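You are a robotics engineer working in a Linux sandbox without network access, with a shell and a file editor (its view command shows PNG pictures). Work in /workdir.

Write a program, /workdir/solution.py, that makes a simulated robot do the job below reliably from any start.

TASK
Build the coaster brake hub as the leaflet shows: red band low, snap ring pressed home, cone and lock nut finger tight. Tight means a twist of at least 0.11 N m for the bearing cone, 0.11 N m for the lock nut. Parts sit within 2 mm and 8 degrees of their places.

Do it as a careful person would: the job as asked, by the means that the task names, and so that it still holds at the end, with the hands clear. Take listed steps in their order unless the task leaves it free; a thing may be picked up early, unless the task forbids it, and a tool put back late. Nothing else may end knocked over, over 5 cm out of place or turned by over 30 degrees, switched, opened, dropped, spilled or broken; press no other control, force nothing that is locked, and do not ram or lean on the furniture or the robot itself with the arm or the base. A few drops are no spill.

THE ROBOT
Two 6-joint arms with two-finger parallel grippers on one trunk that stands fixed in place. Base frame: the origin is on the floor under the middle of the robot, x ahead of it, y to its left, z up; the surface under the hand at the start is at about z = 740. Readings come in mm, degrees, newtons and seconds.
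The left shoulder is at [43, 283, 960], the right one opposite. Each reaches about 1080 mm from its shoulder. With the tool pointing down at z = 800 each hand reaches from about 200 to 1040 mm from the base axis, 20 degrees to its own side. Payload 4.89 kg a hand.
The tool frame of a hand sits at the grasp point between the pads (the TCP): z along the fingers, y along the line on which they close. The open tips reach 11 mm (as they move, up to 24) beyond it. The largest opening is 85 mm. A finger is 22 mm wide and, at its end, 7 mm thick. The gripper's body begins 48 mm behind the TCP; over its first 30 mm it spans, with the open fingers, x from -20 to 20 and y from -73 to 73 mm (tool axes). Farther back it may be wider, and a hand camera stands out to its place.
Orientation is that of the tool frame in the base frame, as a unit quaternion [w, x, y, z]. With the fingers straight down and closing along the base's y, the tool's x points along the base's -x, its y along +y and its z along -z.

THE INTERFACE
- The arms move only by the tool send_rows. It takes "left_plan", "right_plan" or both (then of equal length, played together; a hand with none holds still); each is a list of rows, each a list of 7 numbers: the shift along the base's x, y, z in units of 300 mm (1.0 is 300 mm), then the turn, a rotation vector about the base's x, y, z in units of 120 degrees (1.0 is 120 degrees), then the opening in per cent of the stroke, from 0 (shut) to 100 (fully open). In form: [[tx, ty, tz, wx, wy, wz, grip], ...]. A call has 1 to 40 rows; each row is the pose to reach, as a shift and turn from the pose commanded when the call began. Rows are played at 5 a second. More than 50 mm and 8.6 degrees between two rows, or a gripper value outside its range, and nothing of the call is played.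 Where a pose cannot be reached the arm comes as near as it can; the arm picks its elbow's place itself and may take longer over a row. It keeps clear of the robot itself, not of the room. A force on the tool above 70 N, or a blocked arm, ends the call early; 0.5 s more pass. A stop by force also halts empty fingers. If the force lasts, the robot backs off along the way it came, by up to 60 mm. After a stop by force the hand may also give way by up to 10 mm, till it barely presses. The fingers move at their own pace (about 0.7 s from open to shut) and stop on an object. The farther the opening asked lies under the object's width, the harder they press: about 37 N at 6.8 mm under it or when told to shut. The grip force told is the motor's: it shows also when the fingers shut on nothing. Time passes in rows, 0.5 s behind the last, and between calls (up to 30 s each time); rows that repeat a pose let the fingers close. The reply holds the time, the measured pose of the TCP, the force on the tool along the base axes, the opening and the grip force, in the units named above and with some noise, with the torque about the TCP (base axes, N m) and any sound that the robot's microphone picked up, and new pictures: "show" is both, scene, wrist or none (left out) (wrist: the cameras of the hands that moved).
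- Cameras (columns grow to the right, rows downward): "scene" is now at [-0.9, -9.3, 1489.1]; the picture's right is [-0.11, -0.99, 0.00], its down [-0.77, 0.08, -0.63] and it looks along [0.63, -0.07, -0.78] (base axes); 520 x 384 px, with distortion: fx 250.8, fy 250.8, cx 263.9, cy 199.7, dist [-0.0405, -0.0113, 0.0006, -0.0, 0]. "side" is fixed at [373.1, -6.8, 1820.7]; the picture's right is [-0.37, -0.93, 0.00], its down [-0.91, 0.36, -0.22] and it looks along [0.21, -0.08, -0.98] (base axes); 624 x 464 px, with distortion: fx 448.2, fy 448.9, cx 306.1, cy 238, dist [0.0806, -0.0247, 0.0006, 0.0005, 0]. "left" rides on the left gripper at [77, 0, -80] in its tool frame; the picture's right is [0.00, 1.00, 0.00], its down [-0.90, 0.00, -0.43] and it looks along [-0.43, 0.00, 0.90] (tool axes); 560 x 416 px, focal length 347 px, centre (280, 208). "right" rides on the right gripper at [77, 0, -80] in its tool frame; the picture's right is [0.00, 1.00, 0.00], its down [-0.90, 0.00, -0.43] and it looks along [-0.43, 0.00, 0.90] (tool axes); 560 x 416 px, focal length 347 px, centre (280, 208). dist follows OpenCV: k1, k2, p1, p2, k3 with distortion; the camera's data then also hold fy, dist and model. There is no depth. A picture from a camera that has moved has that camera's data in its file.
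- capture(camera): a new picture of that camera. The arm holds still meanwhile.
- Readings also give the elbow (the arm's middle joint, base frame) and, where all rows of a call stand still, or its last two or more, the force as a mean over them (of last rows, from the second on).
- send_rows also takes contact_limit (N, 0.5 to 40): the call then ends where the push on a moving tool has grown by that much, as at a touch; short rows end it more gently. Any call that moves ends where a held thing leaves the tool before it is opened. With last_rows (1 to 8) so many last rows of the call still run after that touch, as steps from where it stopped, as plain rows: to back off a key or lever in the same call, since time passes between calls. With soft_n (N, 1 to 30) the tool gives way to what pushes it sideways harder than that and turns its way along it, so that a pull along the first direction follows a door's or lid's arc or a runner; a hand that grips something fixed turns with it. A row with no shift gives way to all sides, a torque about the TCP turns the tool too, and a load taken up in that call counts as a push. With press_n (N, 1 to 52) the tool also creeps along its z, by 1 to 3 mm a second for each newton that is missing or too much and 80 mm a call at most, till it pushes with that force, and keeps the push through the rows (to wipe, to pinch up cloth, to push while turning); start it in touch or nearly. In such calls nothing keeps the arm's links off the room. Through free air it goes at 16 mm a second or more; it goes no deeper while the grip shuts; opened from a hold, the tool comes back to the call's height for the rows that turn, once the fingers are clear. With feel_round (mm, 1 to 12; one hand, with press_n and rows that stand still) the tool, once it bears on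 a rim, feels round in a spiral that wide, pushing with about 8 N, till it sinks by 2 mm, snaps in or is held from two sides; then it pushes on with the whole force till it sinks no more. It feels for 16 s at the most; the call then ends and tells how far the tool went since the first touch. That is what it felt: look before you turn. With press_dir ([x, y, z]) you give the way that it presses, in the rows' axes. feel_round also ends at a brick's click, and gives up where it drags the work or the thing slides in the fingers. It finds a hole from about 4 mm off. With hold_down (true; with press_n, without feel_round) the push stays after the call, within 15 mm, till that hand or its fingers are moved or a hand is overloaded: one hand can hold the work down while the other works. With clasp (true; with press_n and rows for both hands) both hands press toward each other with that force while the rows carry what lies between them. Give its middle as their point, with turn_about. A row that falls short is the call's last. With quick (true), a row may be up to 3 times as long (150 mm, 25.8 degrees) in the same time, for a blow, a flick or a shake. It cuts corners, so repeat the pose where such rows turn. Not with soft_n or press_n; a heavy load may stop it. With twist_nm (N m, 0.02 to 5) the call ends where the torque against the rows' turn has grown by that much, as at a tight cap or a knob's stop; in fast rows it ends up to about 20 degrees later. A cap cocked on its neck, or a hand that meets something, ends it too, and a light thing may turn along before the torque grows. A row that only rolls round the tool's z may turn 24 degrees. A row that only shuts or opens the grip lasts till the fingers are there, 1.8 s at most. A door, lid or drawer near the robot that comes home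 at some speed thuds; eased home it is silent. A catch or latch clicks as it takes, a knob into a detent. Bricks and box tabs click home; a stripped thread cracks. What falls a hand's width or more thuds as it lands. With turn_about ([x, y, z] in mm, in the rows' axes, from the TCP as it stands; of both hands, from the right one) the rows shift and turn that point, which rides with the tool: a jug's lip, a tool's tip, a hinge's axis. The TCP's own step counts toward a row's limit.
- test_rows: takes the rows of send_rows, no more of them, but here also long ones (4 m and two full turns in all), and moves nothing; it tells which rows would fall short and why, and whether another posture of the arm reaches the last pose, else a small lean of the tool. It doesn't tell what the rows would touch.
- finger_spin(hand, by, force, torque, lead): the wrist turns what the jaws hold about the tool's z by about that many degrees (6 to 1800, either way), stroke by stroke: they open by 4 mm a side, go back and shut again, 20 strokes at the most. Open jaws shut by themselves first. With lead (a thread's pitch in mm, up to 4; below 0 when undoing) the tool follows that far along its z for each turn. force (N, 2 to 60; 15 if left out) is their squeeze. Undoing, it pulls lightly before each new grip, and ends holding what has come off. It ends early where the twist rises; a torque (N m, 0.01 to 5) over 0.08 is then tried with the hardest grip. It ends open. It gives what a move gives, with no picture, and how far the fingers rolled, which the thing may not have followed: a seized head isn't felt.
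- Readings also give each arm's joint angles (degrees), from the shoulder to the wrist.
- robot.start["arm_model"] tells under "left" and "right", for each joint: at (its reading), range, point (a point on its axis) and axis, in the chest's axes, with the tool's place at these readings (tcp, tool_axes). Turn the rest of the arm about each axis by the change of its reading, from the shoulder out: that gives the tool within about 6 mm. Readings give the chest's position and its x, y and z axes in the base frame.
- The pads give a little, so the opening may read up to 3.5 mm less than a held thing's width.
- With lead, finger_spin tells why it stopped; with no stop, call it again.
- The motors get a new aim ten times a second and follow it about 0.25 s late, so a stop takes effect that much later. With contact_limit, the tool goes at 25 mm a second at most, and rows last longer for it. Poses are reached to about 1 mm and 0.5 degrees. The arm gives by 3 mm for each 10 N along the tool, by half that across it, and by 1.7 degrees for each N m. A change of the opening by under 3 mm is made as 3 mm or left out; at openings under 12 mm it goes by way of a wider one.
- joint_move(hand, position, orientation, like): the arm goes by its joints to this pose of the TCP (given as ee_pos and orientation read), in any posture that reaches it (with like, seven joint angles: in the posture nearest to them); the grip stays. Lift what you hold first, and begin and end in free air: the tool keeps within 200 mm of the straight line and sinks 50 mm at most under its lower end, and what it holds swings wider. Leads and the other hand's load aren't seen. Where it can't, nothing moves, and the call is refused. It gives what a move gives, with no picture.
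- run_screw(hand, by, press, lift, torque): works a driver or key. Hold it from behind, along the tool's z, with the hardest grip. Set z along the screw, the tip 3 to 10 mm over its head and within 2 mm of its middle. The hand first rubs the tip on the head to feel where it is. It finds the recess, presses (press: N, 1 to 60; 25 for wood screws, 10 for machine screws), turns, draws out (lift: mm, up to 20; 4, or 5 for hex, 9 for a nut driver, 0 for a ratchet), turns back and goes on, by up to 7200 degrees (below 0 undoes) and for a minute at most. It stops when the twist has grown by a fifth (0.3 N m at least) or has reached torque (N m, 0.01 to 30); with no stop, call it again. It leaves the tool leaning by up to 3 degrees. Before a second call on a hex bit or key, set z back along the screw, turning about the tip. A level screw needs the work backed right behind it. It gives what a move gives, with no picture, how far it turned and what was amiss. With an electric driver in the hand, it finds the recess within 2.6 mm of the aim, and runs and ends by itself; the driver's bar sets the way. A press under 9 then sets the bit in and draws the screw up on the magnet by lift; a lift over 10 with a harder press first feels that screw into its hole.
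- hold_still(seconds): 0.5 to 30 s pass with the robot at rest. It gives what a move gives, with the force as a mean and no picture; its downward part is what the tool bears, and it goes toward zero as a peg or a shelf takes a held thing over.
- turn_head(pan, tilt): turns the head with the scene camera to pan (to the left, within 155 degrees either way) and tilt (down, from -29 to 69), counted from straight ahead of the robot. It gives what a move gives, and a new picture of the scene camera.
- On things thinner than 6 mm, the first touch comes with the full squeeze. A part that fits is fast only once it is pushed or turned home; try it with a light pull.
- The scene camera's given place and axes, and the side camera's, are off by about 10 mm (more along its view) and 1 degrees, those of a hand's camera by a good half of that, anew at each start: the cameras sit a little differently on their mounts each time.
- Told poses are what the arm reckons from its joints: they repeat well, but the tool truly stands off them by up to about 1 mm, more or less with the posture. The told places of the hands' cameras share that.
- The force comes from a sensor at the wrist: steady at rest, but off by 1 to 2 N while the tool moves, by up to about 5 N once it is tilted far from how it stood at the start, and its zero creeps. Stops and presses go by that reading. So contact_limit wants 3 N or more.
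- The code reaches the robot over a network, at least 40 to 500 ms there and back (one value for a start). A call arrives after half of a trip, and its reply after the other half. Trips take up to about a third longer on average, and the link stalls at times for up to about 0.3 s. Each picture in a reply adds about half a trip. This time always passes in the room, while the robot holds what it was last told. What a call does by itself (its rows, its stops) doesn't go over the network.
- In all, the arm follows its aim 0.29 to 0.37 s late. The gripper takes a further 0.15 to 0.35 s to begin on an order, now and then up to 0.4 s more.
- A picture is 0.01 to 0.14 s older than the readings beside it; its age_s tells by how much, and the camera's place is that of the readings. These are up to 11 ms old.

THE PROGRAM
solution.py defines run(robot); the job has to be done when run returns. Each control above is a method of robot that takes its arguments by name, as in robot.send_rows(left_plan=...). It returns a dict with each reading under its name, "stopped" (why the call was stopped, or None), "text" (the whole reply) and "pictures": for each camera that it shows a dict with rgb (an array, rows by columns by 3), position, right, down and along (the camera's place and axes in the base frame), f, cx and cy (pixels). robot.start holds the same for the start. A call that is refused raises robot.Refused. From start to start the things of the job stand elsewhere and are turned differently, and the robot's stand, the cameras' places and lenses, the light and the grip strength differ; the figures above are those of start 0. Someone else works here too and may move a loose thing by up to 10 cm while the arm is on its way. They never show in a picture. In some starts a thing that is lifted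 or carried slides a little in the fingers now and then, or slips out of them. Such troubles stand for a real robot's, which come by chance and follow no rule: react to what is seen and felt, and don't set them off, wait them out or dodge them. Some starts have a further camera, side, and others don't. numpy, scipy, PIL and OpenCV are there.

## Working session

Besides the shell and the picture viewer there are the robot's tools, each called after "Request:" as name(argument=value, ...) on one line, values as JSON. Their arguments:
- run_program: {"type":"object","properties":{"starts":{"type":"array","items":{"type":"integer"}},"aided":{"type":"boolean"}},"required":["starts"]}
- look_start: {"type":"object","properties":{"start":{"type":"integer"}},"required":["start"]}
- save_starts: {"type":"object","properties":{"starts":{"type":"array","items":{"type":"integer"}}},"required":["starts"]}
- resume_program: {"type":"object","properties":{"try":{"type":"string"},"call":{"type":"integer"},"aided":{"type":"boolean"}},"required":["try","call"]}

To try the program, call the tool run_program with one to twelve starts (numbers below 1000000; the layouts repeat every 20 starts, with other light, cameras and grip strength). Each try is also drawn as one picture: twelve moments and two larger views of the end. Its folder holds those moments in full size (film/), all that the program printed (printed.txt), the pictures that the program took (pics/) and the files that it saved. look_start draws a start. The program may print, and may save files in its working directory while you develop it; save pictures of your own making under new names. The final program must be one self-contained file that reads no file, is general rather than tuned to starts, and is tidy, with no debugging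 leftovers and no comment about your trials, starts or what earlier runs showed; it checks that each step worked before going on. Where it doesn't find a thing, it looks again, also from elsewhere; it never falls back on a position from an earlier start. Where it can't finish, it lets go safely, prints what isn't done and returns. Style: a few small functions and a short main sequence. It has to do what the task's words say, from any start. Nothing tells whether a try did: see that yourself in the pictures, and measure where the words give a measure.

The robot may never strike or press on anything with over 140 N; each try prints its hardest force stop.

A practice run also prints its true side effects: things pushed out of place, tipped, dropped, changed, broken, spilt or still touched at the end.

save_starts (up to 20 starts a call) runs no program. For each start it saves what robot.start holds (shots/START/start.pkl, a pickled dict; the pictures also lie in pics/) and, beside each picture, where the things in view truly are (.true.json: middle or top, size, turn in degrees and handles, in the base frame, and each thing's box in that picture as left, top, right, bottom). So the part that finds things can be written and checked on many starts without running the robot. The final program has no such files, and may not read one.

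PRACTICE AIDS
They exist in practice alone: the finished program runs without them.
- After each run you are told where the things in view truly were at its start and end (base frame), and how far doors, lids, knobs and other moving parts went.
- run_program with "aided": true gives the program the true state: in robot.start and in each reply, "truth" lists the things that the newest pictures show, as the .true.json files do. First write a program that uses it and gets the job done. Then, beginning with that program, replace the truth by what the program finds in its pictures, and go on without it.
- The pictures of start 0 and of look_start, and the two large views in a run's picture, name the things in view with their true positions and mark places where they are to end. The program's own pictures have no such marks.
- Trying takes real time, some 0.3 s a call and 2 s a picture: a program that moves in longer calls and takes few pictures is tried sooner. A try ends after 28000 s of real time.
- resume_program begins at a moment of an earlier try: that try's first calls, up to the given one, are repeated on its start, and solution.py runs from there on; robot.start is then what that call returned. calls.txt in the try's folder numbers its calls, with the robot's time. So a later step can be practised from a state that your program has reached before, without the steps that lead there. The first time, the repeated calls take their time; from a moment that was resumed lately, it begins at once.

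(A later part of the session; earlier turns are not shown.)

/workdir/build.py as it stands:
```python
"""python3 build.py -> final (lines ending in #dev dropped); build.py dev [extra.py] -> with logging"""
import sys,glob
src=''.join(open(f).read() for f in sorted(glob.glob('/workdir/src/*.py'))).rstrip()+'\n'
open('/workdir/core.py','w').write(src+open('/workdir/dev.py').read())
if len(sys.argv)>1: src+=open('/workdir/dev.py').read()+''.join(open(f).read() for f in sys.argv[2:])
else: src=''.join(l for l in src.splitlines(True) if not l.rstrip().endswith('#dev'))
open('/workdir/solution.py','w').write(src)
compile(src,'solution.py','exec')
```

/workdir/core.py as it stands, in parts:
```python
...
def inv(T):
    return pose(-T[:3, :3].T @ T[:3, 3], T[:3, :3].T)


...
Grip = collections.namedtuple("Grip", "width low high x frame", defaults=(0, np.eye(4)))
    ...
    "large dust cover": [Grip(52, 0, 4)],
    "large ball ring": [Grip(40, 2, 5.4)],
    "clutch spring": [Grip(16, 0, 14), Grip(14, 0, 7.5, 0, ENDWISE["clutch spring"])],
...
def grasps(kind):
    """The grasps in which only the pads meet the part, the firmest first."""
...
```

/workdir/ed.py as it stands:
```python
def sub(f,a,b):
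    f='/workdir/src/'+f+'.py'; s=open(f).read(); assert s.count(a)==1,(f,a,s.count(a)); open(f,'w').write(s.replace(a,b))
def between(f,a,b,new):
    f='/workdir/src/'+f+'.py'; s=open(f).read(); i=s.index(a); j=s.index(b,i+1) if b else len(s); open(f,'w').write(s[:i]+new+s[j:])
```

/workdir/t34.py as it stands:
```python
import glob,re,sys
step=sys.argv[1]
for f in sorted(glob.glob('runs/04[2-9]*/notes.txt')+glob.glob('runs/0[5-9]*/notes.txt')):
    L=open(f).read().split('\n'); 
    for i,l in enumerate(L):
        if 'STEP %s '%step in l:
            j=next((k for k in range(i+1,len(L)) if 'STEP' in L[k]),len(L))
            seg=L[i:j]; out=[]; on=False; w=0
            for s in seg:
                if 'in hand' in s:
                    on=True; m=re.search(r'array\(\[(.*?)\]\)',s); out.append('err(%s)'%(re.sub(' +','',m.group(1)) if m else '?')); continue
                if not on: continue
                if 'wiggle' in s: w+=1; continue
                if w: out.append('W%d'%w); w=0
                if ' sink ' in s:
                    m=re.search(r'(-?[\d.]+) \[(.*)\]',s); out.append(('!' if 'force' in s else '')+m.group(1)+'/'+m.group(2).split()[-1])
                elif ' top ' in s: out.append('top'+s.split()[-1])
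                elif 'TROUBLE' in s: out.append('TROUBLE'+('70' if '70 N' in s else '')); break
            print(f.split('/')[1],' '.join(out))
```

```bash
cd /workdir && grep -v '  seat ' runs/048_start16/notes.txt | grep -B12 '70 N' | cut -c1-150; grep -v '  seat ' runs/043_start15/notes.txt | grep -B14 '70 N' | cut -c1-150; n=$(grep -n 'passed its limit' runs/048_start16/log.txt | head -1 | cut -d: -f1); sed -n "$((n-3)),$((n+1))p" runs/048_start16/log.txt | cut -c1-150
```

```text
[539]     through 0.15 [0.86 0.85]
[539] STEP 7 large ball ring t=1258
[544]   inspect 1.50 [634.8  317.82 765.  ] [-0.06 -0.78  0.  ] tilt 0.0 yaw -106 ['1.30/0', '0.97/1', '0.77/32', '0.76/10']
[544]   plan left pitch 0 width 40 held [ 0.    0.   24.95] yaws 14 -30 tilts 0 0 [600.49  38.74 846.5 ]
[547]   hover [1.   0.73] [0.47 0.76 0.  ]
[549]    sink  0.5 [-0.3 -0.1 -0.1]
[550]    sink  -0.1 [-0.2  0.4  0.1]
[551]   grip 39.6 [-0.28 -0.44 -0.35] [-0.21 -0.07  0.06]
[554]   in hand 0.58 (slid 0.62) [-0.17  0.   -0.04] [ 0.02 -0.16 -0.  ] width 39.6  [(array([-1.24,  1.01,  0.02]), 0)]
[557]    sink  -0.4 [ 0.2  0.  -0.1]
[557]    settle 0.35 [0.12 0.16 4.63]
[558]    sink the force on the tool changed  2.0 [-0.2  0.1  0. ]
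[559] TROUBLE the left arm was stopped: stopped in row 3 (left hand): the force on the tool passed its limit at 70 N (the readings are from after the 
[321]    sink  -0.3 [-0.6 -0.3 -0.2]
[322]   grip 40.0 [ 0.47  0.23 -0.55] [-0.3  -0.2  -0.05]
[326]   in hand 0.57 (slid 0.64) [ 0.45 -0.01 -0.01] [ 0.03 -0.11 -0.  ] width 40.0  [(array([-0.5 ,  1.4 , -0.61]), 0)]
[328]    sink  -0.5 [0.3 0.2 0. ]
[328]    settle 0.35 [-0.13  0.19  4.51]
[329]    sink  1.6 [-0.1 -0.3  3.2]
[330]      wiggle 0.9 0.0 [ 0.87 -0.31] -0.3 [-0.62 -0.51  3.79]
[331]      wiggle 0.9 60.0 [0.47 0.09] -0.1 [ 0.5  -1.6   4.35]
[332]      wiggle 0.9 120.0 [0.47 0.09] -0.1 [ 0.73 -1.39  4.21]
[333]      wiggle 0.9 180.0 [0.07 0.09] -0.1 [ 1.28 -0.07  4.28]
[334]      wiggle 0.9 240.0 [ 0.17 -0.51] -0.2 [-0.11  0.97  4.51]
[335]      wiggle 0.9 300.0 [ 0.27 -0.51] -0.2 [-0.67  0.55  4.51]
[336]      wiggle 1.8 0.0 [ 1.67 -0.41] 0.0 [-1.45 -0.8   4.46]
[337]      wiggle 1.8 36.0 [1.57 0.69] -0.1 [-0.29 -2.06  4.37]
[338] TROUBLE the left arm was stopped: stopped in row 3 (left hand): the force on the tool passed its limit at 70 N (the readings are from after the 
556 491 1302.4 send_rows {'left_plan': 3} [599.6, 39.2, 923.9] 39.6 [-0.3, -0.4, -0.3] [0.06, -0.04, 0.02] 
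557 495 1306.0 send_rows {'left_plan': 13, 'contact_limit': 8} [599.9, 39.6, 875.7] 39.6 [0.2, 0.0, -0.1] [0.0, 0.03, 0.01] 
558 500 1309.0 send_rows {'left_plan': 9, 'contact_limit': 4} [600.0, 39.9, 872.4] 39.6 [-0.2, 0.1, 0.0] [0.01, -0.01, 0.02] stopped in row 9 (left ha
559 503 1310.9 send_rows {'left_plan': 3} [601.2, 38.8, 872.3] 39.6 [0.6, 0.7, 3.3] [0.11, -0.11, 0.03] stops so far: 1, the hardest at 70 N | stopped
560 507 1312.5 send_rows {'left_plan': 3} [601.1, 38.8, 872.3] 39.6 [0.2, 0.6, 3.5] [0.1, -0.12, 0.02] stops so far: 1, the hardest at 70 N
```

```bash
cd /workdir && echo "- 70 N lines above"; python3 t34.py 12; echo; python3 t34.py 11; for s in 1 7 11 12; do echo step $s; grep -h -A3 "STEP $s " runs/04[2-8]*/notes.txt | grep plan | sed 's/.*pitch/pitch/; s/yaws.*//' | sort | uniq -c; done
```

```text
- 70 N lines above
042_start0 err(-0.1,2.33,-0.28) 0.2/0.7 1.2/2.6 W5 0.4/0.7 !2.5/1.2 top-0.0
042_start3 err(-0.96,0.69,-0.41) 0.2/-0.6 !1.6/-0.1 W1 -0.2/-0.4 !3.0/0.5 top0.5
043_start11 err(-0.12,-1.14,0.74) -0.0/0.9 1.4/3.6 W16 0.6/0.9 !2.1/1.7 top-0.4
043_start14 err(0.42,-1.2,-0.66) -0.4/0.1 1.2/2.7 W28 -0.1/0.1 !2.5/0.7 top-0.0
043_start16 err(-1.96,2.03,-0.1) -0.7/-0.6 !0.9/0.3 -0.8/0. !5.6/1. top3.1 W3 !3.1/-0.4
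043_start7 err(-0.76,-0.4,0.85) -0.2/0.7 1.0/3.5 -0.1/0.7 !2.3/1.4 top-0.2
043_start8 err(0.26,-0.54,-0.15) 0.2/1. 1.2/3.7 W1 0.4/1.5 1.4/3.8 top-1.1
047_start17 err(0.38,0.11,-0.27) 0.0/0.5 1.3/3.3 W7 -0.5/0.5 !2.2/1.5 top-0.3
047_start18 err(-1.14,0.99,-1.04) -0.4/0.1 0.8/0.9 -0.2/0.6 !2.1/1.2 top-0.4
047_start21 err(0.65,-0.73,-0.31) 0.1/0.4 1.1/1.8 W2 -0.5/1.1 !2.3/1.6 top-0.2
047_start22 err(1.78,-0.23,0.32) 0.2/0.6 0.3/0.3 -0.7/0.5 1.5/2.8 top-1.0
047_start24 err(-0.88,0.84,-0.27) -0.1/0.5 0.3/2.1 0.3/0.3 !2.4/1.1 top-0.1
047_start26 
047_start26 err(-1.49,0.18,-0.27) -0.2/0.3 0.9/1.6 0.8/0.4 !2.2/1.3 top-0.3

042_start0 err(0.09,1.21,-0.16) 0.1/0.6 0.1/0.2 -0.2/0.6 !3.6/1.4 top1.1
042_start3 err(-0.25,0.43,-0.6) -0.1/-0.8 0.3/-0.8 0.1/-0.1 !4.2/0.5 top1.7
043_start11 err(0.8,-1.31,-0.75) -0.0/-0.2 !2.8/0.6 W6 -0.3/0.1 !3.3/0.9 top0.8
043_start14 err(0.14,-1.29,-0.75) 0.3/0.4 !2.8/0.7 W13 -0.1/0.3 !3.7/1.4 top1.2
043_start16 err(-0.18,0.86,-0.36) -0.0/-0.6 0.2/1.2 -0.3/-0.1 !4.1/0.9 top1.6
043_start7 err(-1.5,-0.29,0.25) 0.5/0.3 0.0/0.3 0.0/0.7 !3.4/1.5 top0.9
043_start8 err(-0.11,0.71,0.03) 0.3/0.9 !2.2/1.7 W1 -0.1/1.1 !2.9/2.2 top0.4
047_start17 err(1.15,-1.29,-0.33) 0.2/0.6 !2.2/0.9 W1 0.1/0.6 !3.5/1.7 top1.0
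047_start18 err(-0.94,1.76,-0.51) 0.0/0.4 0.2/0.6 -0.7/0.3 !3.4/1.4 top0.9
047_start21 err(1.34,-0.99,-0.56) -0.1/1.1 0.2/0.9 0.2/0.8 !3.8/2.2 top1.3
047_start22 err(3.42,-0.27,0.48) 0.1/-0.1 1.6/3.9 W3 -0.3/0.3 !2.7/1.7 top0.2
047_start24 err(-1.15,-0.24,0.32) -0.3/0.2 0.4/0.2 -0.1/0.7 !3.4/1. top0.9
047_start26 err(0.05,-0.51,-0.69) 0.3/0.1 !1.7/0.5 W1 -0.3/0.4 !3.6/1. top1.1
step 1
      5 pitch -28 width 40 held [-9.33  0.   23.49] 
      1 pitch -28 width 40 held [-9.33  0.   24.49] 
      8 pitch -28 width 40 held [-9.33 -0.   23.49] 
step 7
     10 pitch 0 width 40 held [ 0.    0.   24.95] 
      1 pitch 0 width 40 held [ 4.   -0.   24.95] 
      2 pitch 0 width 40 held [ 7.5   0.   24.95] 
      1 pitch 0 width 40 held [-4.    0.   24.95] 
      4 pitch 0 width 40 held [-7.5   0.   24.95] 
step 11
      6 pitch 0 width 42 held [ 0.    0.   20.76] 
      4 pitch 0 width 42 held [ 4.    0.   20.76] 
      1 pitch 0 width 42 held [ 4.   -0.   20.76] 
      2 pitch 0 width 42 held [-4.    0.   20.76] 
step 12
      6 pitch 0 width 23 held [ 0.    0.   25.18] 
      1 pitch 0 width 23 held [ 4.    0.   25.18] 
      1 pitch 0 width 23 held [ 4.   -0.   25.18] 
      1 pitch 0 width 23 held [ 7.5  -0.   25.18] 
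      1 pitch 0 width 23 held [-4.    0.   25.18] 
      3 pitch 0 width 23 held [-7.5   0.   25.18] 
      1 pitch 0 width 23 held [-7.5  -0.   25.18] 
```

```bash
cd /workdir && python3 - <<'EOF'
from ed import *
sub('b_kit','"large ball ring": [Grip(40, 2, 5.4)]','"large ball ring": [Grip(40, 2.6, 6)]')
EOF
python3 build.py dev && python3 - <<'EOF'
import sys; sys.path.insert(0,'/workdir')
import core, numpy as np
for g in core.grasps('large ball ring'):
    if g.pitch in (0,-28) and abs(np.linalg.inv(g.T)[0,3])<10: print(g.pitch, np.linalg.inv(g.T)[:3,3].round(2), round(g.merit,2))
EOF
```

```text
0 [-0.    0.   23.55] 1.98
0 [-4.    0.   23.55] 1.94
0 [ 4.    0.   23.55] 1.94
0 [-0.    0.   24.55] 1.8
0 [-4.    0.   24.55] 1.76
0 [ 4.    0.   24.55] 1.76
0 [-7.5   0.   23.55] 1.69
0 [ 7.5   0.   23.55] 1.69
0 [-7.5   0.   24.55] 1.62
0 [ 7.5   0.   24.55] 1.62
-28 [-2.11  0.   23.02] 1.36
-28 [-6.11  0.   23.02] 1.32
-28 [ 1.89  0.   23.02] 1.32
0 [-0.    0.   25.55] 1.31
0 [-4.    0.   25.55] 1.27
0 [ 4.    0.   25.55] 1.27
-28 [ 5.39  0.   19.52] 1.24
0 [-7.5   0.   25.55] 1.23
0 [ 7.5   0.   25.55] 1.23
-28 [-9.61  0.   23.02] 1.22
-28 [-2.11  0.   24.02] 1.22
-28 [-6.11  0.   24.02] 1.18
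-28 [ 1.89  0.   24.02] 1.18
-28 [ 5.39  0.   21.52] 1.17
-28 [-9.61  0.   24.02] 1.14
-28 [ 5.39  0.   23.02] 1.06
-28 [ 5.39  0.   24.02] 0.99
-28 [-2.11  0.   25.02] 0.67
-28 [-6.11  0.   25.02] 0.63
-28 [ 1.89  0.   25.02] 0.63
-28 [-9.61  0.   25.02] 0.6
-28 [ 5.39  0.   25.02] 0.59
```

Request:
run_program(starts=[45,49,50,52,53,55,56,59], aided=true)

```text
start 45: the program ran to its end; ended at 1641 s after 678 calls; force stops 0; side effects: none; picture: runs/049_start45/film.png
truly, at the start (base frame, mm): large dust cover middle [584.0, 175.0, 764.0], turned -73.0 degrees; large ball ring middle [558.0, 261.0, 765.0], turned -73.0 degrees; clutch spring middle [470.0, -129.0, 747.0], turned 146.0 degrees; brake shoe middle [579.0, -187.0, 765.0], turned 149.0 degrees; brake shoe middle [510.0, -225.0, 765.0], turned 111.0 degrees; clutch cone middle [778.0, -273.0, 752.0], turned 30.0 degrees; hub shell middle [625.0, -86.0, 775.0], turned -85.0 degrees; large ball ring middle [722.0, 306.0, 765.0], turned -73.0 degrees; driver middle [677.0, -375.0, 760.0], turned 143.0 degrees; small dust cover middle [619.0, 369.0, 763.0], turned -73.0 degrees; hub sprocket middle [675.0, 203.0, 765.0], turned -73.0 degrees; small ball ring middle [644.0, 287.0, 764.0], turned -73.0 degrees; snap ring middle [533.0, 342.0, 764.0], turned -73.0 degrees; bearing cone middle [331.0, -207.0, 745.0], turned 41.0 degrees; lock nut middle [525.0, -290.0, 762.0], turned -90.0 degrees; hub parts board middle [612.0, -225.0, 754.0], turned -90.0 degrees
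truly, at the end (base frame, mm): large dust cover middle [550.0, -10.0, 776.0], turned -106.0 degrees; large ball ring middle [550.0, -11.0, 781.0], turned -119.0 degrees; clutch spring middle [550.0, -9.0, 803.0], turned 154.0 degrees; brake shoe middle [560.0, -9.0, 798.0], turned -86.0 degrees; brake shoe middle [541.0, -10.0, 798.0], turned 91.0 degrees; hub shell middle [551.0, -10.0, 813.0], turned -67.0 degrees; large ball ring middle [551.0, -10.0, 847.0], turned -104.0 degrees; driver middle [550.0, -10.0, 844.0], turned -172.0 degrees; small dust cover middle [550.0, -9.0, 855.0], turned -120.0 degrees; hub sprocket middle [550.0, -10.0, 858.0], turned -50.0 degrees; small ball ring middle [550.0, -10.0, 863.0], turned -120.0 degrees; snap ring middle [550.0, -10.0, 861.0], turned -118.0 degrees; bearing cone middle [550.0, -10.0, 872.0], turned 56.0 degrees; lock nut middle [550.0, -10.0, 882.0], turned -59.0 degrees
Trouble: the bearing cone is no longer where it was.
The hub is built.

start 49: the program ran to its end; ended at 1902 s after 929 calls; force stops 0; side effects: none; picture: runs/049_start49/film.png
truly, at the start (base frame, mm): large dust cover middle [630.0, 177.0, 764.0], turned -92.0 degrees; large ball ring middle [633.0, 267.0, 765.0], turned -92.0 degrees; clutch spring middle [582.0, 36.0, 747.0], turned -152.0 degrees; brake shoe middle [831.0, 89.0, 753.0], turned 161.0 degrees; brake shoe middle [566.0, -107.0, 753.0], turned -122.0 degrees; clutch cone middle [847.0, -20.0, 752.0], turned 2.0 degrees; hub shell middle [696.0, -376.0, 769.0], turned 178.0 degrees; large ball ring middle [803.0, 257.0, 765.0], turned -92.0 degrees; driver middle [887.0, -176.0, 772.0], turned 80.0 degrees; small dust cover middle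 [725.0, 349.0, 763.0], turned -92.0 degrees; hub sprocket middle [725.0, 174.0, 765.0], turned -92.0 degrees; small ball ring middle [723.0, 264.0, 764.0], turned -92.0 degrees; snap ring middle [635.0, 352.0, 764.0], turned -92.0 degrees; bearing cone middle [558.0, -198.0, 745.0], turned 55.0 degrees; lock nut middle [667.0, -235.0, 762.0], turned -99.0 degrees; hub parts board middle [764.0, -185.0, 754.0], turned -99.0 degrees
truly, at the end (base frame, mm): large dust cover middle [650.0, 40.0, 776.0], turned -122.0 degrees; large ball ring middle [650.0, 40.0, 781.0], turned 166.0 degrees; clutch spring middle [651.0, 40.0, 803.0], turned 103.0 degrees; brake shoe middle [659.0, 40.0, 798.0], turned -89.0 degrees; brake shoe middle [641.0, 40.0, 798.0], turned 90.0 degrees; clutch cone middle [650.0, 40.0, 819.0], turned -104.0 degrees; hub shell middle [696.0, -376.0, 769.0], turned 178.0 degrees; large ball ring middle [803.0, 257.0, 765.0], turned -92.0 degrees; driver middle [887.0, -176.0, 772.0], turned 80.0 degrees; small dust cover middle [725.0, 349.0, 763.0], turned -92.0 degrees; hub sprocket middle [725.0, 174.0, 765.0], turned -92.0 degrees; small ball ring middle [723.0, 264.0, 764.0], turned -92.0 degrees; snap ring middle [635.0, 352.0, 764.0], turned -92.0 degrees; bearing cone middle [558.0, -198.0, 745.0], turned 55.0 degrees; lock nut middle [667.0, -235.0, 762.0], turned -99.0 degrees
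Trouble: the hub shell is no longer where it was.
Trouble: the hub shell is no longer where it was.
Trouble: the hub shell is no longer where it was.
Trouble: the hub shell is no longer where it was.
Trouble: the hub shell is no longer where it was.
Trouble: the hub shell is no longer where it was.
Trouble: the hub shell is no longer where it was.
Trouble: the hub shell is no longer where it was.
Trouble: the hub shell is no longer where it was.
Trouble: the hub shell is no longer where it was.
Not done: hub shell, large ball ring, driver, small dust cover, hub sprocket, snap ring, small ball ring, bearing cone, lock nut.

start 50: the program ran to its end; ended at 1822 s after 683 calls; force stops 0; side effects: none; picture: runs/049_start50/film.png
truly, at the start (base frame, mm): large dust cover middle [609.0, 228.0, 764.0], turned -66.0 degrees; large ball ring middle [572.0, 311.0, 765.0], turned -66.0 degrees; clutch spring middle [517.0, 53.0, 747.0], turned 31.0 degrees; brake shoe middle [549.0, -43.0, 753.0], turned 139.0 degrees; brake shoe middle [489.0, -102.0, 747.0], turned -7.0 degrees; clutch cone middle [749.0, 32.0, 752.0], turned 68.0 degrees; hub shell middle [656.0, 25.0, 778.0], turned 47.0 degrees; large ball ring middle [730.0, 375.0, 765.0], turned -66.0 degrees; driver middle [689.0, -306.0, 760.0], turned 110.0 degrees; small dust cover middle [620.0, 425.0, 763.0], turned -66.0 degrees; hub sprocket middle [696.0, 267.0, 765.0], turned -66.0 degrees; small ball ring middle [655.0, 347.0, 764.0], turned -66.0 degrees; snap ring middle [538.0, 389.0, 764.0], turned -66.0 degrees; bearing cone middle [550.0, -197.0, 757.0], turned -18.0 degrees; lock nut middle [496.0, -315.0, 762.0], turned -71.0 degrees; hub parts board middle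 [558.0, -225.0, 754.0], turned -71.0 degrees
truly, at the end (base frame, mm): large dust cover middle [600.0, 40.0, 776.0], turned 163.0 degrees; large ball ring middle [601.0, 40.0, 781.0], turned -123.0 degrees; clutch spring middle [601.0, 41.0, 803.0], turned -74.0 degrees; brake shoe middle [610.0, 40.0, 798.0], turned -90.0 degrees; brake shoe middle [591.0, 40.0, 798.0], turned 91.0 degrees; clutch cone middle [600.0, 40.0, 819.0], turned -9.0 degrees; hub shell middle [601.0, 41.0, 813.0], turned 12.0 degrees; large ball ring middle [601.0, 40.0, 847.0], turned -102.0 degrees; driver middle [601.0, 40.0, 844.0], turned 134.0 degrees; small dust cover middle [601.0, 40.0, 855.0], turned -118.0 degrees; hub sprocket middle [600.0, 40.0, 858.0], turned -106.0 degrees; small ball ring middle [601.0, 40.0, 863.0], turned -91.0 degrees; snap ring middle [601.0, 40.0, 861.0], turned -119.0 degrees; bearing cone middle [600.0, 40.0, 872.0], turned 14.0 degrees; lock nut middle [600.0, 40.0, 882.0], turned -60.0 degrees
Trouble: the bearing cone is no longer where it was.
The hub is built.

start 52: the program ran to its end; ended at 1554 s after 635 calls; force stops 0; side effects: none; picture: runs/049_start52/film.png
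truly, at the start (base frame, mm): large dust cover middle [642.0, 144.0, 764.0], turned -85.0 degrees; large ball ring middle [635.0, 234.0, 765.0], turned -85.0 degrees; clutch spring middle [523.0, -84.0, 747.0], turned 65.0 degrees; brake shoe middle [589.0, -148.0, 753.0], turned 157.0 degrees; brake shoe middle [503.0, -173.0, 753.0], turned -149.0 degrees; clutch cone middle [501.0, -127.0, 752.0], turned 164.0 degrees; hub shell middle [706.0, -238.0, 787.0], turned 78.0 degrees; large ball ring middle [805.0, 243.0, 765.0], turned -85.0 degrees; driver middle [717.0, -10.0, 760.0], turned 157.0 degrees; small dust cover middle [717.0, 326.0, 763.0], turned -85.0 degrees; hub sprocket middle [737.0, 152.0, 765.0], turned -85.0 degrees; small ball ring middle [724.0, 241.0, 764.0], turned -85.0 degrees; snap ring middle [628.0, 319.0, 764.0], turned -85.0 degrees; bearing cone middle [597.0, -239.0, 757.0], turned -56.0 degrees; lock nut middle [575.0, -340.0, 762.0], turned -90.0 degrees; hub parts board middle [662.0, -275.0, 754.0], turned -90.0 degrees
truly, at the end (base frame, mm): large dust cover middle [600.0, -60.0, 776.0], turned -121.0 degrees; large ball ring middle [600.0, -60.0, 781.0], turned -117.0 degrees; clutch spring middle [600.0, -60.0, 803.0], turned 48.0 degrees; brake shoe middle [609.0, -60.0, 798.0], turned -90.0 degrees; brake shoe middle [591.0, -60.0, 798.0], turned 91.0 degrees; clutch cone middle [600.0, -60.0, 819.0], turned 179.0 degrees; hub shell middle [600.0, -60.0, 813.0], turned 93.0 degrees; large ball ring middle [600.0, -60.0, 847.0], turned -118.0 degrees; driver middle [601.0, -60.0, 844.0], turned 145.0 degrees; small dust cover middle [600.0, -60.0, 855.0], turned -118.0 degrees; hub sprocket middle [600.0, -60.0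, 858.0], turned -96.0 degrees; small ball ring middle [600.0, -60.0, 863.0], turned -149.0 degrees; snap ring middle [601.0, -60.0, 861.0], turned -75.0 degrees; bearing cone middle [600.0, -60.0, 872.0], turned -40.0 degrees; lock nut middle [600.0, -60.0, 882.0], turned -75.0 degrees
Trouble: the clutch spring is no longer where it was.
The hub is built.

start 53: the program ran to its end; ended at 2219 s after 858 calls; force stops 0; side effects: none; picture: runs/049_start53/film.png
truly, at the start (base frame, mm): large dust cover middle [570.0, 109.0, 764.0], turned -80.0 degrees; large ball ring middle [555.0, 197.0, 765.0], turned -80.0 degrees; clutch spring middle [432.0, 95.0, 747.0], turned 43.0 degrees; brake shoe middle [536.0, -104.0, 759.0], turned -10.0 degrees; brake shoe middle [478.0, -362.0, 747.0], turned -78.0 degrees; clutch cone middle [748.0, -127.0, 752.0], turned -164.0 degrees; hub shell middle [635.0, -347.0, 787.0], turned -38.0 degrees; large ball ring middle [723.0, 221.0, 765.0], turned -80.0 degrees; driver middle [440.0, -233.0, 760.0], turned -60.0 degrees; small dust cover middle [629.0, 296.0, 763.0], turned -80.0 degrees; hub sprocket middle [663.0, 125.0, 765.0], turned -80.0 degrees; small ball ring middle [643.0, 212.0, 764.0], turned -80.0 degrees; snap ring middle [540.0, 281.0, 764.0], turned -80.0 degrees; bearing cone middle [779.0, -328.0, 745.0], turned 172.0 degrees; lock nut middle [540.0, -387.0, 762.0], turned -88.0 degrees; hub parts board middle [625.0, -319.0, 754.0], turned -88.0 degrees
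truly, at the end (base frame, mm): large dust cover middle [550.0, -60.0, 776.0], turned -108.0 degrees; large ball ring middle [550.0, -60.0, 781.0], turned -88.0 degrees; clutch spring middle [551.0, -60.0, 803.0], turned 48.0 degrees; brake shoe middle [541.0, -60.0, 798.0], turned 92.0 degrees; brake shoe middle [559.0, -60.0, 798.0], turned -90.0 degrees; clutch cone middle [550.0, -61.0, 822.0], turned -165.0 degrees; hub shell middle [551.0, -60.0, 813.0], turned -8.0 degrees; large ball ring middle [550.0, -61.0, 847.0], turned -89.0 degrees; driver middle [550.0, -61.0, 844.0], turned -32.0 degrees; small dust cover middle [549.0, -60.0, 855.0], turned -29.0 degrees; hub sprocket middle [550.0, -60.0, 858.0], turned -152.0 degrees; small ball ring middle [549.0, -61.0, 863.0], turned -137.0 degrees; snap ring middle [550.0, -61.0, 861.0], turned -120.0 degrees; bearing cone middle [550.0, -60.0, 872.0], turned -30.0 degrees; lock nut middle [550.0, -60.0, 882.0], turned -59.0 degrees
Trouble: the brake shoe does not sit down.
Trouble: the bearing cone does not take the thread this way up.
The hub is built.

start 55: the program ran to its end; ended at 1870 s after 922 calls; force stops 0; side effects: none; picture: runs/049_start55/film.png
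truly, at the start (base frame, mm): large dust cover middle [586.0, 120.0, 764.0], turned -80.0 degrees; large ball ring middle [569.0, 208.0, 765.0], turned -80.0 degrees; clutch spring middle [656.0, -382.0, 747.0], turned 35.0 degrees; brake shoe middle [939.0, 57.0, 753.0], turned 55.0 degrees; brake shoe middle [659.0, -173.0, 765.0], turned -137.0 degrees; clutch cone middle [605.0, -249.0, 752.0], turned 122.0 degrees; hub shell middle [731.0, -372.0, 775.0], turned -160.0 degrees; large ball ring middle [738.0, 234.0, 765.0], turned -80.0 degrees; driver middle [906.0, -88.0, 760.0], turned -15.0 degrees; small dust cover middle [643.0, 308.0, 763.0], turned -80.0 degrees; hub sprocket middle [679.0, 137.0, 765.0], turned -80.0 degrees; small ball ring middle [658.0, 225.0, 764.0], turned -80.0 degrees; snap ring middle [554.0, 292.0, 764.0], turned -80.0 degrees; bearing cone middle [879.0, 46.0, 745.0], turned -129.0 degrees; lock nut middle [675.0, -290.0, 762.0], turned -90.0 degrees; hub parts board middle [762.0, -225.0, 754.0], turned -90.0 degrees
truly, at the end (base frame, mm): large dust cover middle [700.0, -10.0, 776.0], turned 14.0 degrees; large ball ring middle [700.0, -10.0, 781.0], turned -55.0 degrees; clutch spring middle [700.0, -10.0, 803.0], turned 112.0 degrees; brake shoe middle [710.0, -8.0, 798.0], turned 96.0 degrees; brake shoe middle [632.0, -204.0, 754.0], turned -95.0 degrees; clutch cone middle [605.0, -249.0, 752.0], turned 122.0 degrees; hub shell middle [731.0, -372.0, 775.0], turned -160.0 degrees; large ball ring middle [738.0, 234.0, 765.0], turned -80.0 degrees; driver middle [906.0, -88.0, 760.0], turned -15.0 degrees; small dust cover middle [643.0, 308.0, 763.0], turned -80.0 degrees; hub sprocket middle [679.0, 137.0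, 765.0], turned -80.0 degrees; small ball ring middle [658.0, 225.0, 764.0], turned -80.0 degrees; snap ring middle [554.0, 292.0, 764.0], turned -80.0 degrees; bearing cone middle [879.0, 46.0, 745.0], turned -129.0 degrees; lock nut middle [676.0, -290.0, 762.0], turned -90.0 degrees
Trouble: the right arm was stopped: stopped in row 5 (right hand): the held thing left the tool; the commanded pose is now the measured one.
Trouble: the left arm was stopped: stopped in row 5 (left hand): the held thing left the tool; the commanded pose is now the measured one.
Trouble: the brake shoe is no longer where it was.
Trouble: the brake shoe is not between the fingers.
Trouble: the brake shoe is no longer where it was.
Trouble: no brake shoe is to be seen.
Trouble: no brake shoe is to be seen.
Trouble: no brake shoe is to be seen.
Trouble: no brake shoe is to be seen.
Trouble: no brake shoe is to be seen.
Trouble: no brake shoe is to be seen.
Trouble: no brake shoe is to be seen.
Not done: brake shoe, clutch cone, hub shell, large ball ring, driver, small dust cover, hub sprocket, snap ring, small ball ring, bearing cone, lock nut.

start 56: the program ran to its end; ended at 1843 s after 749 calls; force stops 0; side effects: none; picture: runs/049_start56/film.png
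truly, at the start (base frame, mm): large dust cover middle [449.0, 279.0, 764.0], turned -104.0 degrees; large ball ring middle [471.0, 366.0, 765.0], turned -104.0 degrees; clutch spring middle [830.0, -275.0, 747.0], turned 9.0 degrees; brake shoe middle [518.0, 95.0, 753.0], turned -61.0 degrees; brake shoe middle [825.0, -133.0, 747.0], turned -77.0 degrees; clutch cone middle [610.0, 0.0, 758.0], turned -152.0 degrees; hub shell middle [786.0, 25.0, 775.0], turned 61.0 degrees; large ball ring middle [634.0, 320.0, 765.0], turned -104.0 degrees; driver middle [633.0, -259.0, 772.0], turned -147.0 degrees; small dust cover middle [579.0, 427.0, 763.0], turned -104.0 degrees; hub sprocket middle [541.0, 256.0, 765.0], turned -104.0 degrees; small ball ring middle [558.0, 344.0, 764.0], turned -104.0 degrees; snap ring middle [492.0, 449.0, 764.0], turned -104.0 degrees; bearing cone middle [491.0, -173.0, 745.0], turned 180.0 degrees; lock nut middle [574.0, -243.0, 762.0], turned -96.0 degrees; ring board middle [550.0, 344.0, 753.0], turned -104.0 degrees
truly, at the end (base frame, mm): large dust cover middle [600.0, 40.0, 776.0], turned -148.0 degrees; large ball ring middle [600.0, 40.0, 781.0], turned -133.0 degrees; brake shoe middle [609.0, 40.0, 798.0], turned -91.0 degrees; brake shoe middle [591.0, 40.0, 798.0], turned 91.0 degrees; clutch cone middle [600.0, 40.0, 819.0], turned -119.0 degrees; hub shell middle [600.0, 40.0, 813.0], turned 48.0 degrees; large ball ring middle [600.0, 40.0, 847.0], turned -162.0 degrees; driver middle [601.0, 39.0, 844.0], turned -114.0 degrees; small dust cover middle [601.0, 40.0, 855.0], turned -117.0 degrees; hub sprocket middle [600.0, 40.0, 858.0], turned -113.0 degrees; small ball ring middle [600.0, 39.0, 863.0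], turned -121.0 degrees; snap ring middle [601.0, 39.0, 861.0], turned -164.0 degrees; bearing cone middle [600.0, 40.0, 872.0], turned -150.0 degrees; lock nut middle [600.0, 40.0, 882.0], turned -61.0 degrees; ring board middle [550.0, 344.0, 753.0], turned -104.0 degrees
Trouble: the left arm was stopped: stopped in row 11 (left hand): the held thing left the tool; the commanded pose is now the measured one.
Trouble: the bearing cone is no longer where it was.
The hub is built.

start 59: the program ran to its end; ended at 1868 s after 756 calls; force stops 0; side effects: none; picture: runs/049_start59/film.png
truly, at the start (base frame, mm): large dust cover middle [511.0, 100.0, 764.0], turned -87.0 degrees; large ball ring middle [507.0, 190.0, 765.0], turned -87.0 degrees; clutch spring middle [801.0, -9.0, 747.0], turned 136.0 degrees; brake shoe middle [540.0, -415.0, 765.0], turned -88.0 degrees; brake shoe middle [549.0, -163.0, 747.0], turned 179.0 degrees; clutch cone middle [698.0, -56.0, 752.0], turned 148.0 degrees; hub shell middle [339.0, -322.0, 769.0], turned -78.0 degrees; large ball ring middle [677.0, 193.0, 765.0], turned -87.0 degrees; driver middle [829.0, -85.0, 760.0], turned -21.0 degrees; small dust cover middle [593.0, 279.0, 763.0], turned -87.0 degrees; hub sprocket middle [606.0, 104.0, 765.0], turned -87.0 degrees; small ball ring middle [597.0, 194.0, 764.0], turned -87.0 degrees; snap ring middle [503.0, 274.0, 764.0], turned -87.0 degrees; bearing cone middle [727.0, -183.0, 745.0], turned 100.0 degrees; lock nut middle [500.0, -445.0, 762.0], turned -75.0 degrees; hub parts board middle [568.0, -359.0, 754.0], turned -75.0 degrees
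truly, at the end (base frame, mm): large dust cover middle [600.0, -110.0, 776.0], turned -165.0 degrees; large ball ring middle [600.0, -110.0, 781.0], turned -122.0 degrees; clutch spring middle [601.0, -109.0, 803.0], turned -61.0 degrees; brake shoe middle [610.0, -110.0, 798.0], turned -92.0 degrees; brake shoe middle [590.0, -110.0, 798.0], turned 94.0 degrees; clutch cone middle [600.0, -110.0, 819.0], turned -167.0 degrees; hub shell middle [600.0, -109.0, 813.0], turned 6.0 degrees; large ball ring middle [600.0, -110.0, 847.0], turned -105.0 degrees; driver middle [601.0, -110.0, 844.0], turned -23.0 degrees; small dust cover middle [601.0, -110.0, 855.0], turned -121.0 degrees; hub sprocket middle [601.0, -110.0, 858.0], turned -144.0 degrees; small ball ring middle [600.0, -110.0, 863.0], turned -179.0 degrees; snap ring middle [601.0, -110.0, 861.0], turned -122.0 degrees; bearing cone middle [600.0, -110.0, 872.0], turned 103.0 degrees; lock nut middle [600.0, -110.0, 882.0], turned -15.0 degrees; hub parts board middle [568.0, -359.0, 754.0], turned -75.0 degrees
Trouble: the left arm was stopped: stopped in row 6 (left hand): the held thing left the tool; the commanded pose is now the measured one.
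Trouble: the clutch cone is no longer where it was.
The hub is built.
```

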